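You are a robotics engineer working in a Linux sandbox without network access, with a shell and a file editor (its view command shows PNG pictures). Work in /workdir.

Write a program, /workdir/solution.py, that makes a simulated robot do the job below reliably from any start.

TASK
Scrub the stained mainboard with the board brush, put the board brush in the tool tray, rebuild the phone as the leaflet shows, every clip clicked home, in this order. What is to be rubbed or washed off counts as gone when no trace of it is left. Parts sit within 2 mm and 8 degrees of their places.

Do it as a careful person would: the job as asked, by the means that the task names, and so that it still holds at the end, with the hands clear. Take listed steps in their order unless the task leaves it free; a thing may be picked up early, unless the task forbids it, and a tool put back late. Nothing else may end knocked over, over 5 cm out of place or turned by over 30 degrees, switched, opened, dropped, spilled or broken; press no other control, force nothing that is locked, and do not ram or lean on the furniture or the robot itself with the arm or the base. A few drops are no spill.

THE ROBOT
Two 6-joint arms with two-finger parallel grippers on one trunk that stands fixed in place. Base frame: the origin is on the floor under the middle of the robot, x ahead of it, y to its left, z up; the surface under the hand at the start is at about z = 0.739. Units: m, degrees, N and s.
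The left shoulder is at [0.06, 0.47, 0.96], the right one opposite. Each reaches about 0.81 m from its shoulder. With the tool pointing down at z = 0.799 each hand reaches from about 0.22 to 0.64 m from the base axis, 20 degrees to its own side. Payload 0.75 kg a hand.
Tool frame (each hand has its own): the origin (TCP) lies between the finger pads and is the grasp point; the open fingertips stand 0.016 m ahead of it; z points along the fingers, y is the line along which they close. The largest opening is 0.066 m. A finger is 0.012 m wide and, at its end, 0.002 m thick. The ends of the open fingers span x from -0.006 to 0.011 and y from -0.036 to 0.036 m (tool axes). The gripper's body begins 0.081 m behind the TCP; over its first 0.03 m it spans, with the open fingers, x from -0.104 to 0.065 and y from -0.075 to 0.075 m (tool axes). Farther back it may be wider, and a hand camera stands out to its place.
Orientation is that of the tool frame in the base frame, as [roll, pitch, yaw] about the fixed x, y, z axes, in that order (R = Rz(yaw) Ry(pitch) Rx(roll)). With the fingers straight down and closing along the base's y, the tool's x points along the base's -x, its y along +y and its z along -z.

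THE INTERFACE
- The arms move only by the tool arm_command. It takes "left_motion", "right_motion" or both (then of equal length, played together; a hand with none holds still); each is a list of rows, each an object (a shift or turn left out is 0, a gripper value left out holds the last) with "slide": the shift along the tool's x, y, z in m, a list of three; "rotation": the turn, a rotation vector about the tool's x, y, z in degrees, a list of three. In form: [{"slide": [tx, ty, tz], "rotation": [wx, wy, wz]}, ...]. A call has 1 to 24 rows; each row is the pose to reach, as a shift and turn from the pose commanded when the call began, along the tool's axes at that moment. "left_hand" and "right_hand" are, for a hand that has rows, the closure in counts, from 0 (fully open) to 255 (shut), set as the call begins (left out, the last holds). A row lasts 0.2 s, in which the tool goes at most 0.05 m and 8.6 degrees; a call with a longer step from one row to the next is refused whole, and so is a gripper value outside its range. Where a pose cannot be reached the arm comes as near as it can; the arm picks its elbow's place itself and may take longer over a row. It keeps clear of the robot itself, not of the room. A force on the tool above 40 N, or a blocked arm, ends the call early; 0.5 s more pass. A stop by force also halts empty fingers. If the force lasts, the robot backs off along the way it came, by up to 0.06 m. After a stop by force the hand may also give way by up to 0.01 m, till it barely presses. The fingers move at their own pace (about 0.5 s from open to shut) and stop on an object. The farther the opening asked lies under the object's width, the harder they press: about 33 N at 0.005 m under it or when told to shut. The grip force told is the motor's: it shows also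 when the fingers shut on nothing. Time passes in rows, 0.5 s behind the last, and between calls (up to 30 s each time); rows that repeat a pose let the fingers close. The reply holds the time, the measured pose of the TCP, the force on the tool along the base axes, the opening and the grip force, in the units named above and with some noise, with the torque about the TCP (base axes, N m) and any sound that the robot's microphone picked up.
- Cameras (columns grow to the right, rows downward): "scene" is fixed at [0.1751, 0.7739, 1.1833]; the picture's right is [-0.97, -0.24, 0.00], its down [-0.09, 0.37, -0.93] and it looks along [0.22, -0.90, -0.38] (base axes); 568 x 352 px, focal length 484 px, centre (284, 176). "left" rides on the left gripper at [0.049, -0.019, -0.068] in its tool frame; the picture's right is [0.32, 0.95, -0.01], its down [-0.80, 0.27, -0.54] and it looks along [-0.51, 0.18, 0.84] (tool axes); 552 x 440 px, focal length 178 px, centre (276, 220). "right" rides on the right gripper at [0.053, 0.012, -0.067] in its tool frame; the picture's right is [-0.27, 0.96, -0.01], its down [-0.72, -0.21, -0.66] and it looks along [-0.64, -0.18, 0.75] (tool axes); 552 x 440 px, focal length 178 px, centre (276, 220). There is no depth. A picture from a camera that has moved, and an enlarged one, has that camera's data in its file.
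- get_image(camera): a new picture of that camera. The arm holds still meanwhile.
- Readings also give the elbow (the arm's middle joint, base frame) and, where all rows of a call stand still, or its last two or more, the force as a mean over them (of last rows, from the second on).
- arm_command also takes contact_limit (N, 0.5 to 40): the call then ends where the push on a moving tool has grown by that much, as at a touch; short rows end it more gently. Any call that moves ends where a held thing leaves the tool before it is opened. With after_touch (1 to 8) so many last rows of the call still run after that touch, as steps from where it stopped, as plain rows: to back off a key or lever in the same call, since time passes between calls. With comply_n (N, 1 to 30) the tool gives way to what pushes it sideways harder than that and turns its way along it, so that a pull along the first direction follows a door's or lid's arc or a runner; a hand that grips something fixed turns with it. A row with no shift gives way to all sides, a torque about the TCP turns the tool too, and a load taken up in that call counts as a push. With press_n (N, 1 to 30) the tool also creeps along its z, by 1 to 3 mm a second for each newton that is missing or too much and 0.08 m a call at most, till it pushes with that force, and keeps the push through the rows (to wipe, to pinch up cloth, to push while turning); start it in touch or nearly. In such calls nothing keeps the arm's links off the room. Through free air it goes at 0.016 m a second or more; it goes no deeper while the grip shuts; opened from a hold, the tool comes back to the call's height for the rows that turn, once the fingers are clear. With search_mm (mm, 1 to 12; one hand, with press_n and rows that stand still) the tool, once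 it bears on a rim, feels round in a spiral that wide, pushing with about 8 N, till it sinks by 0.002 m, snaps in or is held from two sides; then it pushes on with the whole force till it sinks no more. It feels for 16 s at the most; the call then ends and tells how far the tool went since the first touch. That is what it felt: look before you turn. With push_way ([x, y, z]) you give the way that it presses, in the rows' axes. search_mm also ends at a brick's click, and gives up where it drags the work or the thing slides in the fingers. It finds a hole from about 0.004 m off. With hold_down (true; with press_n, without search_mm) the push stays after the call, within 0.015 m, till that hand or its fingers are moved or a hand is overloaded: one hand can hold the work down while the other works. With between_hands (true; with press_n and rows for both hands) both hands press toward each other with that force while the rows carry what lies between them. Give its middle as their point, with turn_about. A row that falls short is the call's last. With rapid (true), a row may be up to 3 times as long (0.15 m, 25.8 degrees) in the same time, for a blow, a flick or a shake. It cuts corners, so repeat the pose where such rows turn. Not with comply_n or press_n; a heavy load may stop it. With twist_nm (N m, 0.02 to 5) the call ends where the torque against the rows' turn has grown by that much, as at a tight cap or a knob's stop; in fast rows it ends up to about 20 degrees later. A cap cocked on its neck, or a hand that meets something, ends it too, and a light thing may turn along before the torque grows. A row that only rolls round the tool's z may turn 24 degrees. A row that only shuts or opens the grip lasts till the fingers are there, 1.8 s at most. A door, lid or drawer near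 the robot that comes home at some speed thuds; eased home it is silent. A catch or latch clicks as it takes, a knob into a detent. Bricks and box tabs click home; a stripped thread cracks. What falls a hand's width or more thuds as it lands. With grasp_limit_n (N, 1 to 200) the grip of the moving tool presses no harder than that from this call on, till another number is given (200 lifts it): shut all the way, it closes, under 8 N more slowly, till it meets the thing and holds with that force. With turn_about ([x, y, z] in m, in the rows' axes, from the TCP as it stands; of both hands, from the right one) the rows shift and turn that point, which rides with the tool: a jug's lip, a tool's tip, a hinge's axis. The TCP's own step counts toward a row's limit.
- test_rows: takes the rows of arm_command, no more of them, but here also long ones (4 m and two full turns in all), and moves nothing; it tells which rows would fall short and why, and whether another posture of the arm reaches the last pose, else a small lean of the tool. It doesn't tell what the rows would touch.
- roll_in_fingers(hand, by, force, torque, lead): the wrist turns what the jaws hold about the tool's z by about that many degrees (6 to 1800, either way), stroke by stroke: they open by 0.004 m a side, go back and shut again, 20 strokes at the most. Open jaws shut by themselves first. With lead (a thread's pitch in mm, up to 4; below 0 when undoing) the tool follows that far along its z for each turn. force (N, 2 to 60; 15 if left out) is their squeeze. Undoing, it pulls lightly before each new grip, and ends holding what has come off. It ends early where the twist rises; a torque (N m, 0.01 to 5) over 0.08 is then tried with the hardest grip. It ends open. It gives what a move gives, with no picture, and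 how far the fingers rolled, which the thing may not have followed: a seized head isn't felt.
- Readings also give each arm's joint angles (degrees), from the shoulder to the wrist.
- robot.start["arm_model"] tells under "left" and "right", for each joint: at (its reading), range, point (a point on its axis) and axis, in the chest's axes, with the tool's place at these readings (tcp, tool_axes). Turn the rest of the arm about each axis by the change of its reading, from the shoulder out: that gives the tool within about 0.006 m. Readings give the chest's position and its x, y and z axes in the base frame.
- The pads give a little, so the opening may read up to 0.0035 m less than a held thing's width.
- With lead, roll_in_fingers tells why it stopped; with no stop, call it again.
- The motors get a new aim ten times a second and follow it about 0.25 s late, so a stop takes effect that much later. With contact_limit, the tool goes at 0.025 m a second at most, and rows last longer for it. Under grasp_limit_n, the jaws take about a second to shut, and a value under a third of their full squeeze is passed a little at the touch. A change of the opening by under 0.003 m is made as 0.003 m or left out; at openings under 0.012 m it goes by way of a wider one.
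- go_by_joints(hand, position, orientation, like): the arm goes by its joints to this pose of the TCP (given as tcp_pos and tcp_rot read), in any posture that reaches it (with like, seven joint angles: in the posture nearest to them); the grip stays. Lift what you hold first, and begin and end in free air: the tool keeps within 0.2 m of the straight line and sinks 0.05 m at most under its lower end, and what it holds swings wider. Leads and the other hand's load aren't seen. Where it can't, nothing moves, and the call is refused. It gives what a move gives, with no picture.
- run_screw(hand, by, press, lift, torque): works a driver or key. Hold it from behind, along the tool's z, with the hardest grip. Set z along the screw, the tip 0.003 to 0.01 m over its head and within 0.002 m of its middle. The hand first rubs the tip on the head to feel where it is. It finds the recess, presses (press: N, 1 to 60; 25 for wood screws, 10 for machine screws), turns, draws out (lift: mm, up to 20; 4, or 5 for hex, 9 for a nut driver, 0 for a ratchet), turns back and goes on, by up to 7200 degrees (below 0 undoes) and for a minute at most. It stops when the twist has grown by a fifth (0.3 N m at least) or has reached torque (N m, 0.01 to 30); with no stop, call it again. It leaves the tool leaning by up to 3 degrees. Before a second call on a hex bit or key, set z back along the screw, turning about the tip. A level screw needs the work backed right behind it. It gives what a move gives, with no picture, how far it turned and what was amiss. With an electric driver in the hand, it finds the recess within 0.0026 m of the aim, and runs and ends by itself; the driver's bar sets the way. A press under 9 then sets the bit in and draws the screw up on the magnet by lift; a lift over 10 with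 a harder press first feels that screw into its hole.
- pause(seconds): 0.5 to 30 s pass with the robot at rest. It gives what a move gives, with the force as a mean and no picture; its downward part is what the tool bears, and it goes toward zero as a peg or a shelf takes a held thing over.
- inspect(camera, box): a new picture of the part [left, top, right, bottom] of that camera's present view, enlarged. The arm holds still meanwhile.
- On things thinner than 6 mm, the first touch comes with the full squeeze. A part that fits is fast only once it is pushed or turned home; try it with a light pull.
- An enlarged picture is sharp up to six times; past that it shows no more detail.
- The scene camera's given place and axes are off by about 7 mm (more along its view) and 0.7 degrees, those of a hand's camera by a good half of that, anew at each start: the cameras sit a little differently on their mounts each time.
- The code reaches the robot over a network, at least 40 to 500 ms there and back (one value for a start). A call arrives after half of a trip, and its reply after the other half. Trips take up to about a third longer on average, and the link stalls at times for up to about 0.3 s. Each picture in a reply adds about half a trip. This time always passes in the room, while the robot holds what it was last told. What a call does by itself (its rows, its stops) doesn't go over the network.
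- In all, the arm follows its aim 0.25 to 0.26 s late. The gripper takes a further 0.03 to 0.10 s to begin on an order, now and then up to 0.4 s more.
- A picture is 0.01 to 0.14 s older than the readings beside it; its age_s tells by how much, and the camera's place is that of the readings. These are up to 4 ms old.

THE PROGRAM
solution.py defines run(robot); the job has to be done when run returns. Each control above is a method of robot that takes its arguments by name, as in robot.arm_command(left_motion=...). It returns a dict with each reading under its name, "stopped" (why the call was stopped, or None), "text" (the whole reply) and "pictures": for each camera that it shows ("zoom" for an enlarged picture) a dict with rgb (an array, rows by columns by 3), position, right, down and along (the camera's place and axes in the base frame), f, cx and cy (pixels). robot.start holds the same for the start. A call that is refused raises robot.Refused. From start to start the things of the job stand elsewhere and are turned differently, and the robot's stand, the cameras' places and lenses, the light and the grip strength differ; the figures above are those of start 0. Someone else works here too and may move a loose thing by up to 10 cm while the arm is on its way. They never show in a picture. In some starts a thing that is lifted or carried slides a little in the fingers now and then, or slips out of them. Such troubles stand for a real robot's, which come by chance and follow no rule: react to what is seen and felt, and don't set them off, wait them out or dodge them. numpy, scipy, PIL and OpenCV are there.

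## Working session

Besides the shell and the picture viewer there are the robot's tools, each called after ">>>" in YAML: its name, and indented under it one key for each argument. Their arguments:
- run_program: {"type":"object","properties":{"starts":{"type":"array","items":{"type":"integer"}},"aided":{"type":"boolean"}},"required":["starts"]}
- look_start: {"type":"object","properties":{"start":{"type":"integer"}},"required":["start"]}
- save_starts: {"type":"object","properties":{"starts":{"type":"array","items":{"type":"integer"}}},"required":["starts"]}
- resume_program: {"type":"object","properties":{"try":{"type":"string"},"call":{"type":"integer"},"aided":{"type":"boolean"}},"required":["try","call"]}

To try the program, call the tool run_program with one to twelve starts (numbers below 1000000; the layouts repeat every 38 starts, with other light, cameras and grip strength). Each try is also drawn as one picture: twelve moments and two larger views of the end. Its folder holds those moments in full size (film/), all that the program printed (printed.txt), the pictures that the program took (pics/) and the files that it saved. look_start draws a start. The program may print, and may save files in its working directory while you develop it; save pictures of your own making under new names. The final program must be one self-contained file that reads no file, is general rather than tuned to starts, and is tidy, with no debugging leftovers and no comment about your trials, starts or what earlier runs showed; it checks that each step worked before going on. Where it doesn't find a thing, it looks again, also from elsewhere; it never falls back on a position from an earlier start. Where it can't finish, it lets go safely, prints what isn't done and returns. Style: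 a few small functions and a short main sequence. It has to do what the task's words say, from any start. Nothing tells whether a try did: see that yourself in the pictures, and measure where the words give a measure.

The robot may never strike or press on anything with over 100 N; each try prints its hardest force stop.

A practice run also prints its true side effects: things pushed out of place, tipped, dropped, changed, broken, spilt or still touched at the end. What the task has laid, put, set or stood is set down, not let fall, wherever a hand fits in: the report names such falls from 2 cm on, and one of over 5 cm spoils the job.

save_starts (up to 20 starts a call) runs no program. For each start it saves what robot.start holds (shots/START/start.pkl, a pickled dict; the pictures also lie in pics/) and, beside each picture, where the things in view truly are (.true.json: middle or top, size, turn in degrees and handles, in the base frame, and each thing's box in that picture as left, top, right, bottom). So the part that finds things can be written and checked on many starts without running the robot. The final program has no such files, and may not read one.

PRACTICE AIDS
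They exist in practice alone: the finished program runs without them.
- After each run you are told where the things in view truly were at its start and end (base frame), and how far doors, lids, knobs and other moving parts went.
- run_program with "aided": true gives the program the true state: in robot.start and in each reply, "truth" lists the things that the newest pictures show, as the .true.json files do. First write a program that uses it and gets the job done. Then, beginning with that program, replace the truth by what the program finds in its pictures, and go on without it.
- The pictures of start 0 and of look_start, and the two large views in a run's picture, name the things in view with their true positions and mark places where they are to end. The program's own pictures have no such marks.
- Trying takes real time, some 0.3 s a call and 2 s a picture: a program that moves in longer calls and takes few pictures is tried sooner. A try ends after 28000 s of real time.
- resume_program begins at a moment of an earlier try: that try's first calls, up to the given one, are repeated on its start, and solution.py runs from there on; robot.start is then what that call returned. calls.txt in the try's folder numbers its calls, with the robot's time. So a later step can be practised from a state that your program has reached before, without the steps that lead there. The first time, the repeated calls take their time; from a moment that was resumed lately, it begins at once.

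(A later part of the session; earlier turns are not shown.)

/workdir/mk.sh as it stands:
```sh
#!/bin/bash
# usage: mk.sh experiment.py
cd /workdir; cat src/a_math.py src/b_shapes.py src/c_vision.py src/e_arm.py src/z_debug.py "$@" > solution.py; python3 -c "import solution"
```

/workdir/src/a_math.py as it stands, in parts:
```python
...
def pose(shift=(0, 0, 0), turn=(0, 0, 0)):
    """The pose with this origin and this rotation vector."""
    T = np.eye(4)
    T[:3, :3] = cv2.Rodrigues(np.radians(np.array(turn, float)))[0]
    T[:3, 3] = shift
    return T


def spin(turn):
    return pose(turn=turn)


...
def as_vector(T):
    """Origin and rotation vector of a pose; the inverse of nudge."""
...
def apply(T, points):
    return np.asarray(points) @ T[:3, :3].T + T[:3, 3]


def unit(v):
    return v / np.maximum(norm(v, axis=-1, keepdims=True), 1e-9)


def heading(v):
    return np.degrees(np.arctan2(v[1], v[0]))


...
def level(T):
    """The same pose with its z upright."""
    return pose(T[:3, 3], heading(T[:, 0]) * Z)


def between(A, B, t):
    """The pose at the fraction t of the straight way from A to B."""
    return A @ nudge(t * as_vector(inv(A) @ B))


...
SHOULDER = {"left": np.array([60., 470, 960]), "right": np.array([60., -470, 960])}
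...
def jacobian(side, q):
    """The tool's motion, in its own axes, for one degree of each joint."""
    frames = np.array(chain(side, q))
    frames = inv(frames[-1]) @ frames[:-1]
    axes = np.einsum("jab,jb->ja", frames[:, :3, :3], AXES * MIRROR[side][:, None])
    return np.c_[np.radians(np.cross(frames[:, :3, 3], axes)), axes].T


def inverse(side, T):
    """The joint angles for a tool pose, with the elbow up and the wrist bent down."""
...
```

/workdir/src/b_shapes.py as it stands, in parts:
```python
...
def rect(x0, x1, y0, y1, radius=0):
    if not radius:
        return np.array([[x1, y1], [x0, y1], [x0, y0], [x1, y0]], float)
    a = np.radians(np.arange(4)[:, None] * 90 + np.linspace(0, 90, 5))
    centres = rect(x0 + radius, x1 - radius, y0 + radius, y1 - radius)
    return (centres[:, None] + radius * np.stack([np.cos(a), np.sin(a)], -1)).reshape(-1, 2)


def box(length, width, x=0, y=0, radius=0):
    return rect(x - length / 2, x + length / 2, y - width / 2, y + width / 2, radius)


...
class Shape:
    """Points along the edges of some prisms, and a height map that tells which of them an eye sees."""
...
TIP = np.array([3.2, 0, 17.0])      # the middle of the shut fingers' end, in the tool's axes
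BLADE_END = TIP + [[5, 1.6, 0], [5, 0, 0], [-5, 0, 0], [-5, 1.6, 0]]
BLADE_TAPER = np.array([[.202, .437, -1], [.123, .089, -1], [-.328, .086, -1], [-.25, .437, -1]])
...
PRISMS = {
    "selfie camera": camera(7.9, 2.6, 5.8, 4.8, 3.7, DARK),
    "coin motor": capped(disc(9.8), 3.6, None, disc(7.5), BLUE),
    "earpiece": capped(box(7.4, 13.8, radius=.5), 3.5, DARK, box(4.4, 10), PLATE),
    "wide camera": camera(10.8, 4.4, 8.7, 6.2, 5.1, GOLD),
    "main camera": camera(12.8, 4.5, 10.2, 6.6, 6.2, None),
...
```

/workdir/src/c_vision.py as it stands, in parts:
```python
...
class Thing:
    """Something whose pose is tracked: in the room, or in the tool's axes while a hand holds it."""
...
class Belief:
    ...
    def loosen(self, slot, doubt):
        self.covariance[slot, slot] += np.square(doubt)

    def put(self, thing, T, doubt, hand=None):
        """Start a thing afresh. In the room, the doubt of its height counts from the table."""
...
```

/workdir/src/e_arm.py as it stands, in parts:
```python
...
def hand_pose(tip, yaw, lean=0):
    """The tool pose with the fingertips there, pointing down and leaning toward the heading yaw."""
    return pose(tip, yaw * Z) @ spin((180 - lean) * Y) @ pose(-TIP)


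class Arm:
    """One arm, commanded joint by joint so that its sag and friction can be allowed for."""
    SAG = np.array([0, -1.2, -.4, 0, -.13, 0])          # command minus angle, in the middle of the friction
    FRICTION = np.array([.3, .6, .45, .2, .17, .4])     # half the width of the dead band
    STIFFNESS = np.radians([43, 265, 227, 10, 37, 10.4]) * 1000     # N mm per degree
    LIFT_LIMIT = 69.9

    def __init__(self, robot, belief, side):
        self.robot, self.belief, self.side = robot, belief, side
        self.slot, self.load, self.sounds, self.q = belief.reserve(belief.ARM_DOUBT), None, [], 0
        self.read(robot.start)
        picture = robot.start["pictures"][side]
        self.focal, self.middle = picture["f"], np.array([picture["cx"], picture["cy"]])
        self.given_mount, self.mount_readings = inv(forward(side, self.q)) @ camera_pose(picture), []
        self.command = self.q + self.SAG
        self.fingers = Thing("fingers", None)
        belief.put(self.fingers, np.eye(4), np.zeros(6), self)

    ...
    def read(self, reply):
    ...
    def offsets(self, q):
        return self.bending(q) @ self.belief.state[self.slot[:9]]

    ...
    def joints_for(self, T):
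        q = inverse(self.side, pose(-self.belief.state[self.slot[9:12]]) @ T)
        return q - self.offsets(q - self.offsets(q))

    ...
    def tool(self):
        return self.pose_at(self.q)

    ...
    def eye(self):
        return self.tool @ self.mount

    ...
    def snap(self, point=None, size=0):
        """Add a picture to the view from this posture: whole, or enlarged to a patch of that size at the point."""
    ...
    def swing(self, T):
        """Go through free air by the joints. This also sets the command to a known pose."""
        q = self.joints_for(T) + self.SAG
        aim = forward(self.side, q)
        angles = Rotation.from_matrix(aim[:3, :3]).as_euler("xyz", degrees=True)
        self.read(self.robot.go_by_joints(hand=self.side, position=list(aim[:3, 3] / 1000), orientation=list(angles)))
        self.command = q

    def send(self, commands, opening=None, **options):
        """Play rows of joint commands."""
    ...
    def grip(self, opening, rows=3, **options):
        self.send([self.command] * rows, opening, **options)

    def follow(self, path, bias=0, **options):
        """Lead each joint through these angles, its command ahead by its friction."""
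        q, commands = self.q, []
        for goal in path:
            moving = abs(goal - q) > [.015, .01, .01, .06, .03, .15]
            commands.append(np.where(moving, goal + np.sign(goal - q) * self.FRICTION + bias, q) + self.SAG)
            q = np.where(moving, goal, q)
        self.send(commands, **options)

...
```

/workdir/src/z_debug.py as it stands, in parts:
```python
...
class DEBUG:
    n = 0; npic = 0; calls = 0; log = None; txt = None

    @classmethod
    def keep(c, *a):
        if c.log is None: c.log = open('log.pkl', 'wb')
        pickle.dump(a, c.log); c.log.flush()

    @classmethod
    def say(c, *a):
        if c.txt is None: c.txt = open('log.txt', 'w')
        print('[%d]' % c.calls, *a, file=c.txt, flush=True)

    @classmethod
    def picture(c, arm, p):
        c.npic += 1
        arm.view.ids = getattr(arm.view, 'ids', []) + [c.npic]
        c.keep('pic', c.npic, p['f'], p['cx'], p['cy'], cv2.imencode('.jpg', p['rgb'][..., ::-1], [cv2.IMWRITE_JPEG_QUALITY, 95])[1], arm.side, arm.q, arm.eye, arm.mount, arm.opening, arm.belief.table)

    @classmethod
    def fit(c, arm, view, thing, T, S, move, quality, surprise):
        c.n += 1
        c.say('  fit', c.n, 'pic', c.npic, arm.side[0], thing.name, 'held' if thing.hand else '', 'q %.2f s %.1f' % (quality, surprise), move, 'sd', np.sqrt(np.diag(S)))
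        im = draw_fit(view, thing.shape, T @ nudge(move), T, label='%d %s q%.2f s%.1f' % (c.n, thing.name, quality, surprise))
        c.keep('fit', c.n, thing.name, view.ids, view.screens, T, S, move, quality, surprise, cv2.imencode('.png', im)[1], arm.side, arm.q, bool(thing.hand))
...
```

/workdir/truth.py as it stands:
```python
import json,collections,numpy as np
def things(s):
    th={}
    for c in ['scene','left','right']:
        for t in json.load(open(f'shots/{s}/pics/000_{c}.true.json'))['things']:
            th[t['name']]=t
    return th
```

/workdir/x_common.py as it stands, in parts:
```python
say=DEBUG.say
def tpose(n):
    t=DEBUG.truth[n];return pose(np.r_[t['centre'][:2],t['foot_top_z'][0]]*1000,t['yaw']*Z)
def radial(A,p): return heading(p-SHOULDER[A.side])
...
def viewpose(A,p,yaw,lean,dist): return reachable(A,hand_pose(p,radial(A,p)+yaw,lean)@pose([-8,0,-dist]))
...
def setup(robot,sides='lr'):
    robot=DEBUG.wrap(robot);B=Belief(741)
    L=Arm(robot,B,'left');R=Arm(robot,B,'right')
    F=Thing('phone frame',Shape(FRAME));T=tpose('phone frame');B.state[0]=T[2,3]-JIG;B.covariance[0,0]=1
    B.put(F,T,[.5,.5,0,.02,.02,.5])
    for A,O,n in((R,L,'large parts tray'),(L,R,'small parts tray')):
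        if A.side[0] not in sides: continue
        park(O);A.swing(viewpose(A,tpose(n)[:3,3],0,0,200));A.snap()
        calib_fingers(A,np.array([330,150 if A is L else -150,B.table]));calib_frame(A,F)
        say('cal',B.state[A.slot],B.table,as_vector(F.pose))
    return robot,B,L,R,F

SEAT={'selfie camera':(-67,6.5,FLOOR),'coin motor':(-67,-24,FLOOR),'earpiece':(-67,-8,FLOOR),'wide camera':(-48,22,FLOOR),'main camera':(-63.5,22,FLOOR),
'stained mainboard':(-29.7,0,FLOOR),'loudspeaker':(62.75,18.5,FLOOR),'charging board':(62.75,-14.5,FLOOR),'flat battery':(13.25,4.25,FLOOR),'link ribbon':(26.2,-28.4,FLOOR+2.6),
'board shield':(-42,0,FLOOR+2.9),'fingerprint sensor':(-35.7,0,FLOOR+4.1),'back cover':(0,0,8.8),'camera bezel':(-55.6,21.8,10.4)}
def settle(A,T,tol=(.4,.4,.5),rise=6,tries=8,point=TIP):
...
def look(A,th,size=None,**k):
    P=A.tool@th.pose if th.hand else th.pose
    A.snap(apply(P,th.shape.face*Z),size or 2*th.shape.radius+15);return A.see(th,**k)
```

```bash
cd /workdir && python3 - <<'E'
s=open('src/e_arm.py').read()
i=s.index('    def follow(')
s=s[:i]+'''    def follow(self, path, **options):
        """Lead each joint through these angles, its command ahead by its friction, and learn from the miss."""
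        q, commands = self.q, []
        for goal in path:
            way = np.sign(goal - q) * (abs(goal - q) > self.SCATTER / 8)
            q = np.where(way, goal, q)
            commands.append(q + self.sag + way * self.friction)
        self.send(commands, **options)
        miss = abs(way) * (q - self.q).clip(-.5, .5)
        self.sag = (self.sag + 0.35 * miss).clip(self.SAG - 1.5 * self.FRICTION, self.SAG + 1.5 * self.FRICTION)
        self.friction = (self.friction + 0.25 * way * miss).clip(0.3 * self.FRICTION, 2 * self.FRICTION)
        DEBUG.keep("follow", DEBUG.calls, way, miss, self.sag, self.friction, self.q)

    def go(self, *goals, pace=35, **options):
        """Move the tool in straight lines through these poses, easing into the last."""
        start, path = self.tool, []
        for goal in goals:
            move = as_vector(inv(start) @ goal)
            n = int(max(norm(move[:3]) / pace, norm(move[3:]) / 6.5)) + 1
            steps = np.r_[1:n, n - .4, n] if goal is goals[-1] else np.r_[1:n + 1]
            path += [self.joints_for(between(start, goal, step / n)) for step in steps]
            start = goal
        self.follow(path, **options)

    def steer(self, goal, points, across, upright, tries=25):
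        """Nudge single joints till these points of the tool are within so many mm of where the goal has them."""
        scale = np.r_[np.tile([across, across, upright], len(points)), 2.5, 2.5, 2.5]
        for attempt in range(tries + 1):
            T = self.tool
            J = np.kron(np.eye(2), T[:3, :3]) @ jacobian(self.side, self.q + self.offsets(self.q))
            levers = np.radians(points @ T[:3, :3].T)
            A = np.vstack([J[:3] + np.cross(J[3:].T, lever).T for lever in levers] + [J[3:]]) / scale[:, None]
            miss = np.r_[(apply(goal, points) - apply(T, points)).ravel(), as_vector(goal @ inv(T))[3:]] / scale
            DEBUG.steer(self, attempt, miss * scale, len(points))
            if abs(miss).max() < 1 + attempt / tries or attempt == tries:
                DEBUG.steered(self)
                return abs(miss).max()
            self.follow([self.q + self.best_nudge(A, miss)])

    def best_nudge(self, A, miss):
        """The motion of that set of joints which leaves the least miss, their scatter counted."""
        nudges = []
        for used in product((0, 1), repeat=6):
            step = np.linalg.solve((A * used).T @ (A * used) + 0.5 * np.eye(6), (A * used).T @ miss)
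            left = norm(A @ step - miss) ** 2 + 0.3 * norm(A * used * self.SCATTER) ** 2
            if abs(A @ step - miss).max() < max(0.8, 0.6 * abs(miss).max()) or all(used):
                nudges.append((left, step))
        return min(nudges, key=lambda n: n[0])[1]

    def push(self, T, force, rows=3):
        """Command the joints so far beyond the pose T that the tool, if it is held there, pushes with this force."""
        q = self.joints_for(T)
        torque = np.degrees(jacobian(self.side, q).T) @ np.r_[force @ T[:3, :3], np.radians(np.cross(TIP, force @ T[:3, :3]))]
        self.send(np.linspace(self.command, q + self.sag + torque / self.STIFFNESS, rows + 1)[1:])
'''
s=s.replace('''    LIFT_LIMIT = 69.9''','''    SCATTER = np.array([.05, .08, .12, .08, .1, .12])
    LIFT_LIMIT = 69.9''')
s=s.replace("        self.command = self.q + self.SAG\n        self.fingers","        self.command, self.sag, self.friction = self.q + self.SAG, self.SAG, self.FRICTION\n        self.fingers")
s=s.replace("q = self.joints_for(T) + self.SAG","q = self.joints_for(T) + self.sag")
open('src/e_arm.py','w').write(s)
s=open('src/a_math.py').read()
s='from itertools import product\n\n'+s
open('src/a_math.py','w').write(s)
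s=open('src/z_debug.py').read()
s=s.replace('''    @classmethod
    def wrap(''','''    @classmethod
    def steer(c, arm, attempt, miss, n):
        if attempt == 0: c.trail = []
        u = spin(heading(arm.tip - SHOULDER[arm.side]) * Z)[:3, :3]
        e = np.r_[miss[:3 * n].reshape(-1, 3).mean(0) @ u, miss[3 * n:] @ u]
        c.trail.append((e, arm.q.copy(), arm.command.copy()))

    @classmethod
    def steered(c, arm):
        c.keep('steer', c.calls, c.trail)
        c.say('  steer', len(c.trail) - 1, 'from', c.trail[0][0], 'to', c.trail[-1][0], 'q', np.round(arm.q))

    @classmethod
    def wrap(''')
open('src/z_debug.py','w').write(s)
E
cat > src/f_plan.py <<'E'


# ---------------------------------------------------------------- planning

def hand_angles(T):
    """The yaw and the lean of a tool pose."""
    yaw = heading(T[:, 1]) - 90
    return yaw, heading([-T[2, 2], T[:3, 2] @ spin(yaw * Z)[:3, 0]])


def strain(arm, T):
    """How awkward a tool pose is for an arm; infinite where it cannot be used."""
    q, lean = inverse(arm.side, T), hand_angles(T)[1]
    q -= arm.offsets(q)
    if q[1] > 70 or q[2] < 20 or abs(q[3]) > 100 or not 15 < q[4] < 118 or abs(q[5]) > 162 or norm(T[:2, 3]) < 235:
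        return np.inf
    return norm([lean / 40, max(0, 55 - q[2]) / 15, max(0, q[1] - 64) / 4, q[3] / 70, q[5] / 300]) ** 2


def in_reach(arm, T, elbow=45):
    """The pose, drawn toward the shoulder as far as it takes to keep the elbow bent."""
    inward = pose(-2 * unit((T[:3, 3] - SHOULDER[arm.side]) * [1, 1, 0]))
    while arm.joints_for(T)[2] < elbow:
        T = inward @ T
    return T


def route(arm, A, B):
    """Tool poses from A to B along which the wrist stays within its limits and a held thing stays level."""
    (yaw_a, lean_a), (yaw_b, lean_b) = hand_angles(A), hand_angles(B)
    q_a, q_b = arm.joints_for(A), arm.joints_for(B)
    turn = wrap(yaw_b - yaw_a)
    for turn in (turn, turn - np.copysign(360, turn)):
        n = int(max(norm(B[:3, 3] - A[:3, 3]) / 33, np.hypot(turn, lean_b - lean_a) / 6.3)) + 1
        stops = np.linspace([*apply(A, TIP), yaw_a, lean_a], [*apply(B, TIP), yaw_a + turn, lean_b], n + 1)
        path = [in_reach(arm, hand_pose(s[:3], *s[3:]), min(40, q_a[2], q_b[2])) for s in stops[1:-1]] + [B]
        q = np.array([q_a] + [arm.joints_for(T) for T in path])
        if abs(np.diff(q, axis=0)).max() < 45 and abs(q[1:, [3, 5]]).max() < 172 and q[:, 4].max() < 124:
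            return path
    return None


LEANS = range(-30, 51, 5)


def pinch(x, y, yaw, lean, low, middle):
    """The tool pose with the fingers' lowest corner at the height low, and their blades centred at the height middle."""
    T = hand_pose([0, 0, low + 5 * abs(np.sin(np.radians(lean)))], 0, lean)
    blade = apply(T, np.r_[BLADE_END[1:3], BLADE_END[1:3] + 30 * BLADE_TAPER[1:3]])
    corner = blade[:2, 2].argmin()
    sides = [np.interp(middle, blade[i, 2] + [0, 1e-3, 2e-3], blade[i, 0]) for i in ([corner, 0, 2], [corner, 1, 3])]
    return pose([x, y, 0], yaw * Z) @ pose(-np.mean(sides) * X) @ T
E
sed -i 's#src/e_arm.py#src/e_arm.py src/f_plan.py#' mk.sh
cat > x4.py <<'E'
def corners(shape,least=0):
    lo,hi=np.minimum(shape.low,-least),np.maximum(shape.high,least)
    return np.c_[rect(lo[0],hi[0],lo[1],hi[1]),np.zeros(4)]
def travel(A,T,**k):
    h=A.belief.table+48
    up=lambda T: pose(max(0,h-apply(T,TIP)[2])*Z)@T
    a,b=up(A.tool),up(T);path=route(A,a,b)
    A.go(a,*path,T,**k)
def truth(n):
    t=DEBUG.truth[n];return t['centre'],t['yaw'],t['tilt'],t['foot_top_z']
def pick(A,th,G,w,extra=9,down=0,limit=15,across=.7):
    B=A.belief
    travel(A,pose(35*Z)@th.pose@G,opening=min(66,w+extra));look(A,th,within=6)
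    A.go(pose(9*Z)@level(th.pose)@G);look(A,th)
    P=inv(G)@th.pose
    pts=TIP+np.c_[box(10,w),np.zeros(4)]
    A.steer(pose(7*Z)@level(th.pose)@G,pts,across,2)
    if down:
        A.go(pose(-1*Z)@level(th.pose)@G,pace=4);A.push(level(th.pose)@G,-down*Z)
    else:
        A.go(level(th.pose)@G,pace=4);A.steer(level(th.pose)@G,pts,across,.5)
    look(A,th)
    H=inv(A.tool)@th.pose;say('before',as_vector(G@H),truth(th.name),A.force)
    A.grip(0,6,grasp_limit_n=limit);say('opening',A.opening,A.squeeze,A.force)
    B.put(th,H,[.7,.7,.3,1,1,2],A);A.load=th;look(A,th)
    A.go(pose(25*Z)@A.tool,pace=8);B.loosen(th.slot,[.3,.3,.2,2,2,1]);look(A,th);say('held',as_vector(G@th.pose),A.opening,truth(th.name))
def setdown(A,th,P,down=2):
    B=A.belief
    travel(A,pose(10*Z)@P@inv(th.pose));look(A,th)
    A.go(pose(1*Z)@P@inv(th.pose),pace=4)
    A.steer(pose(1.2*Z)@P@inv(th.pose),apply(th.pose,corners(th.shape)),2,.8)
    P=A.tool@th.pose;A.grip(A.opening+6,3);A.load=None;B.put(th,level(pose(-Z)@P),[1,1,1,.1,.1,2])
    A.go(pose(25*Z)@A.tool,pace=8);look(A,th);say('set down',as_vector(inv(P)@th.pose),truth(th.name))
def bestgrasp(A,Ps,x,y,yaws,low,mid,leans=LEANS):
    o=[(sum(strain(A,P@pinch(x,y,t,l,low,mid)) for P in Ps),t,l) for t in yaws for l in leans]
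    c,t,l=min(o);say('grasp',c,t,l);return pinch(x,y,t,l,low,mid)
def run(robot):
    robot,B,L,R,F=setup(robot,'r');A=R
    A.go(viewpose(A,tpose('large parts tray')[:3,3],0,0,200));A.snap()
    for n,w,x,y,yaws,spot in (('board shield',32.2,0,-8,(90,270),(310,-100)),('link ribbon',6,0,0,(0,180),(330,-430)),('back cover',6,-55,31.6,(0,180),(400,-530))):
        th=Thing(n,Shape(PRISMS[n]));B.put(th,tpose(n),[1,1,.5,.05,.05,1.5]);say('=====',n,truth(n))
        S=pose([*spot,B.table],heading(th.pose[:,0])*Z)
        G=bestgrasp(A,[th.pose,S],x,y,yaws,-.8,.6,[0])
        pick(A,th,G,w,7);say({k:v.get('centre',v.get('top')) for k,v in DEBUG.truth.items() if 'tray' in k or 'brush' in k})
        setdown(A,th,pose(.8*Z)@tpose0[n] if 0 else pose(.8*Z)@S) if 0 else None
        A.go(pose(-23*Z)@A.tool,pace=6);A.grip(w+6);A.load=None;A.go(pose(25*Z)@A.tool,pace=8);A.snap();say('back',truth(n))
E
./mk.sh x_common.py x4.py; python3 -c "
from truth import *
for n,t in things(36).items(): print(n,t.get('centre') or t['top'],t['size'],t['yaw'])"
```

```text
board brush [0.294, 0.141, 0.752] [0.179, 0.015, 0.016] -71.0
stained mainboard [0.403, 0.383, 0.759] [0.059, 0.064, 0.003] -81.0
tool tray [0.35, -0.09, 0.755] [0.247, 0.061, 0.021] -78.0
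charging board [0.458, 0.316, 0.759] [0.02, 0.035, 0.004] -66.0
flat battery [0.532, -0.136, 0.759] [0.074, 0.055, 0.005] 81.0
wide camera [0.373, 0.448, 0.757] [0.011, 0.011, 0.006] 52.0
loudspeaker [0.395, 0.308, 0.759] [0.02, 0.027, 0.005] -56.0
link ribbon [0.453, -0.137, 0.758] [0.066, 0.006, 0.002] 93.0
board shield [0.494, -0.242, 0.758] [0.032, 0.06, 0.001] 88.0
fingerprint sensor [0.401, 0.251, 0.758] [0.012, 0.012, 0.002] -81.0
back cover [0.614, -0.186, 0.761] [0.15, 0.068, 0.002] 83.0
camera bezel [0.551, -0.243, 0.758] [0.034, 0.019, 0.002] 85.0
phone frame [0.474, 0.069, 0.769] [0.152, 0.07, 0.009] -105.0
phone jig [0.474, 0.069, 0.757] [0.194, 0.11, 0.026] -105.0
small parts tray [0.456, 0.341, 0.752] [0.24, 0.22, 0.015] -81.0
```

>>> run_program:
  starts: [36]
  aided: true

```text
start 36: the program crashed; ended at 1 s after 1 calls; force stops 0; side effects: none; picture: runs/019_start36/film.png
truly, at the start (base frame, m): board brush middle [0.294, 0.141, 0.752], turned -71.0 degrees; stained mainboard middle [0.403, 0.383, 0.759], turned -81.0 degrees; tool tray top [0.35, -0.09, 0.748], turned -78.0 degrees; charging board middle [0.458, 0.316, 0.759], turned -66.0 degrees; flat battery middle [0.532, -0.136, 0.759], turned 81.0 degrees; wide camera middle [0.373, 0.448, 0.757], turned 52.0 degrees; loudspeaker middle [0.395, 0.308, 0.759], turned -56.0 degrees; link ribbon middle [0.453, -0.137, 0.758], turned 93.0 degrees; board shield middle [0.494, -0.242, 0.758], turned 88.0 degrees; fingerprint sensor middle [0.401, 0.251, 0.758], turned -81.0 degrees; back cover middle [0.614, -0.186, 0.761], turned 83.0 degrees; camera bezel middle [0.551, -0.243, 0.758], turned 85.0 degrees; tool tray middle [0.35, -0.09, 0.755], turned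 -78.0 degrees; phone frame middle [0.474, 0.069, 0.769], turned -105.0 degrees; phone jig middle [0.474, 0.069, 0.757], turned -105.0 degrees; small parts tray middle [0.456, 0.341, 0.752], turned -81.0 degrees
truly, at the end (base frame, m): board brush middle [0.294, 0.141, 0.752], turned -71.0 degrees; stained mainboard middle [0.403, 0.383, 0.759], turned -81.0 degrees; tool tray top [0.35, -0.09, 0.748], turned -78.0 degrees; charging board middle [0.458, 0.316, 0.759], turned -66.0 degrees; flat battery middle [0.532, -0.136, 0.759], turned 81.0 degrees; wide camera middle [0.373, 0.448, 0.757], turned 52.0 degrees; loudspeaker middle [0.395, 0.308, 0.759], turned -56.0 degrees; link ribbon middle [0.453, -0.137, 0.758], turned 93.0 degrees; board shield middle [0.494, -0.242, 0.758], turned 88.0 degrees; fingerprint sensor middle [0.401, 0.251, 0.758], turned -81.0 degrees; back cover middle [0.614, -0.186, 0.761], turned 83.0 degrees; camera bezel middle [0.551, -0.243, 0.758], turned 85.0 degrees; small parts tray middle [0.456, 0.341, 0.752], turned -81.0 degrees; tool tray middle [0.35, -0.09, 0.755], turned -78.0 degrees; phone frame middle [0.474, 0.069, 0.769], turned -105.0 degrees; phone jig middle [0.474, 0.069, 0.757], turned -105.0 degrees
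Traceback (most recent call last):
  File "solution.py", line 1013, in run
    robot,B,L,R,F=setup(robot,'r');A=R
                  ~~~~~^^^^^^^^^^^
  File "solution.py", line 946, in setup
    park(O);A.swing(viewpose(A,tpose(n)[:3,3],0,0,200));A.snap()
                               ~~~~~^^^
  File "solution.py", line 920, in tpose
    t=DEBUG.truth[n];return pose(np.r_[t['centre'][:2],t['foot_top_z'][0]]*1000,t['yaw']*Z)
      ~~~~~~~~~~~^^^
KeyError: 'large parts tray'
```

```bash
cd /workdir && cut -c1-190 $(ls -d runs/* | tail -1)/log.txt | sed 's/ sd .*//'
```

```text
cut: runs/019_start36/log.txt: No such file or directory
```

```bash
cd /workdir && sed -i "s/'large parts tray'/'flat battery'/; s/'small parts tray'/'charging board'/" x_common.py && python3 - <<'E'
s=open('x4.py').read()
i=s.index('def run(')
open('x_hand.py','w').write(s[:i])
open('x4.py','w').write('''def run(robot):
    robot,B,L,R,F=setup(robot,'r');A=R
    for n,w,x,y,yaws,spot in (('board shield',32.2,0,-8,(90,270),(330,-330)),('link ribbon',6,0,0,(0,180),(400,-380)),('back cover',6,-55,31.6,(0,180),None)):
        th=Thing(n,Shape(PRISMS[n]));B.put(th,tpose(n),[1,1,.5,.05,.05,1.5]);say('=====',n,truth(n))
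        G=bestgrasp(A,[th.pose],x,y,yaws,-.8,.6,[0,10])
        S=spot and pose([*spot,B.table],heading(th.pose[:,0])*Z)
        pick(A,th,G,w,7)
        if spot:
            setdown(A,th,pose(.8*Z)@S)
            for lean in (0,25):
                B.put(th,pose([*th.pose[:2,3],B.table],heading(th.pose[:,0])*Z),[2,2,.1,.05,.05,2])
                G=bestgrasp(A,[th.pose],x,y,yaws,0,.6,[lean,-lean])
                pick(A,th,G,w,7,down=3);setdown(A,th,S)
        else:
            A.go(pose(-23*Z)@A.tool,pace=6);A.grip(w+6);A.load=None;A.go(pose(25*Z)@A.tool,pace=8);A.snap();say('back',truth(n))
''')
E
./mk.sh x_common.py x_hand.py x4.py; cat > lt.sh <<'E'
#!/bin/bash
# last log (or run given), without sd column
d=$(ls -d /workdir/runs/$1* | tail -1); sed 's/ sd .*//; s/  */ /g; s/np.float64//g' $d/log.txt | cut -c1-${W:-200}
E
chmod +x lt.sh
```

```text
(no output)
```

>>> run_program:
  starts: [36]
  aided: true

```text
start 36: the program crashed; ended at 385 s after 455 calls; force stops 2, the hardest at 50 N; side effects: none; picture: runs/020_start36/film.png
truly, at the start (base frame, m): board brush middle [0.294, 0.141, 0.752], turned -71.0 degrees; stained mainboard middle [0.403, 0.383, 0.759], turned -81.0 degrees; tool tray top [0.35, -0.09, 0.748], turned -78.0 degrees; charging board middle [0.458, 0.316, 0.759], turned -66.0 degrees; flat battery middle [0.532, -0.136, 0.759], turned 81.0 degrees; wide camera middle [0.373, 0.448, 0.757], turned 52.0 degrees; loudspeaker middle [0.395, 0.308, 0.759], turned -56.0 degrees; link ribbon middle [0.453, -0.137, 0.758], turned 93.0 degrees; board shield middle [0.494, -0.242, 0.758], turned 88.0 degrees; fingerprint sensor middle [0.401, 0.251, 0.758], turned -81.0 degrees; back cover middle [0.614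, -0.186, 0.761], turned 83.0 degrees; camera bezel middle [0.551, -0.243, 0.758], turned 85.0 degrees; tool tray middle [0.35, -0.09, 0.755], turned -78.0 degrees; phone frame middle [0.474, 0.069, 0.769], turned -105.0 degrees; phone jig middle [0.474, 0.069, 0.757], turned -105.0 degrees; small parts tray middle [0.456, 0.341, 0.752], turned -81.0 degrees
truly, at the end (base frame, m): board brush middle [0.294, 0.141, 0.752], turned -71.0 degrees; stained mainboard middle [0.403, 0.383, 0.759], turned -81.0 degrees; tool tray top [0.35, -0.09, 0.748], turned -78.0 degrees; charging board middle [0.458, 0.316, 0.759], turned -66.0 degrees; flat battery middle [0.532, -0.136, 0.759], turned 81.0 degrees; wide camera middle [0.373, 0.448, 0.757], turned 52.0 degrees; loudspeaker middle [0.395, 0.308, 0.759], turned -56.0 degrees; link ribbon middle [0.443, -0.139, 0.749], turned 94.0 degrees; board shield middle [0.493, -0.24, 0.758], turned 88.0 degrees; fingerprint sensor middle [0.401, 0.251, 0.758], turned -81.0 degrees; back cover middle [0.614, -0.186, 0.761], turned 83.0 degrees; camera bezel middle [0.569, -0.241, 0.749], turned 91.0 degrees; large parts tray middle [0.541, -0.187, 0.753], turned -87.0 degrees; grey barrel plug middle [0.63, -0.351, 0.749], turned 90.0 degrees; red banana plug middle [0.61, -0.393, 0.749], turned 100.0 degrees; yellow banana plug middle [0.614, -0.413, 0.749], turned 100.0 degrees
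Traceback (most recent call last):
  File "solution.py", line 1026, in run
    A.go(pose(-23*Z)@A.tool,pace=6);A.grip(w+6);A.load=None;A.go(pose(25*Z)@A.tool,pace=8);A.snap();say('back',truth(n))
    ~~~~^^^^^^^^^^^^^^^^^^^^^^^^^^^
  File "solution.py", line 750, in go
    self.follow(path, **options)
    ~~~~~~~~~~~^^^^^^^^^^^^^^^^^
  File "solution.py", line 735, in follow
    self.send(commands, **options)
    ~~~~~~~~~^^^^^^^^^^^^^^^^^^^^^
  File "solution.py", line 721, in send
    self.read(self.robot.arm_command(**options))
              ~~~~~~~~~~~~~~~~~~~~~~^^^^^^^^^^^
  File "solution.py", line 912, in f
    r = getattr(robot, name)(**k); c.calls += 1
Refused: row 1 steps farther than a row can; nothing moved
```

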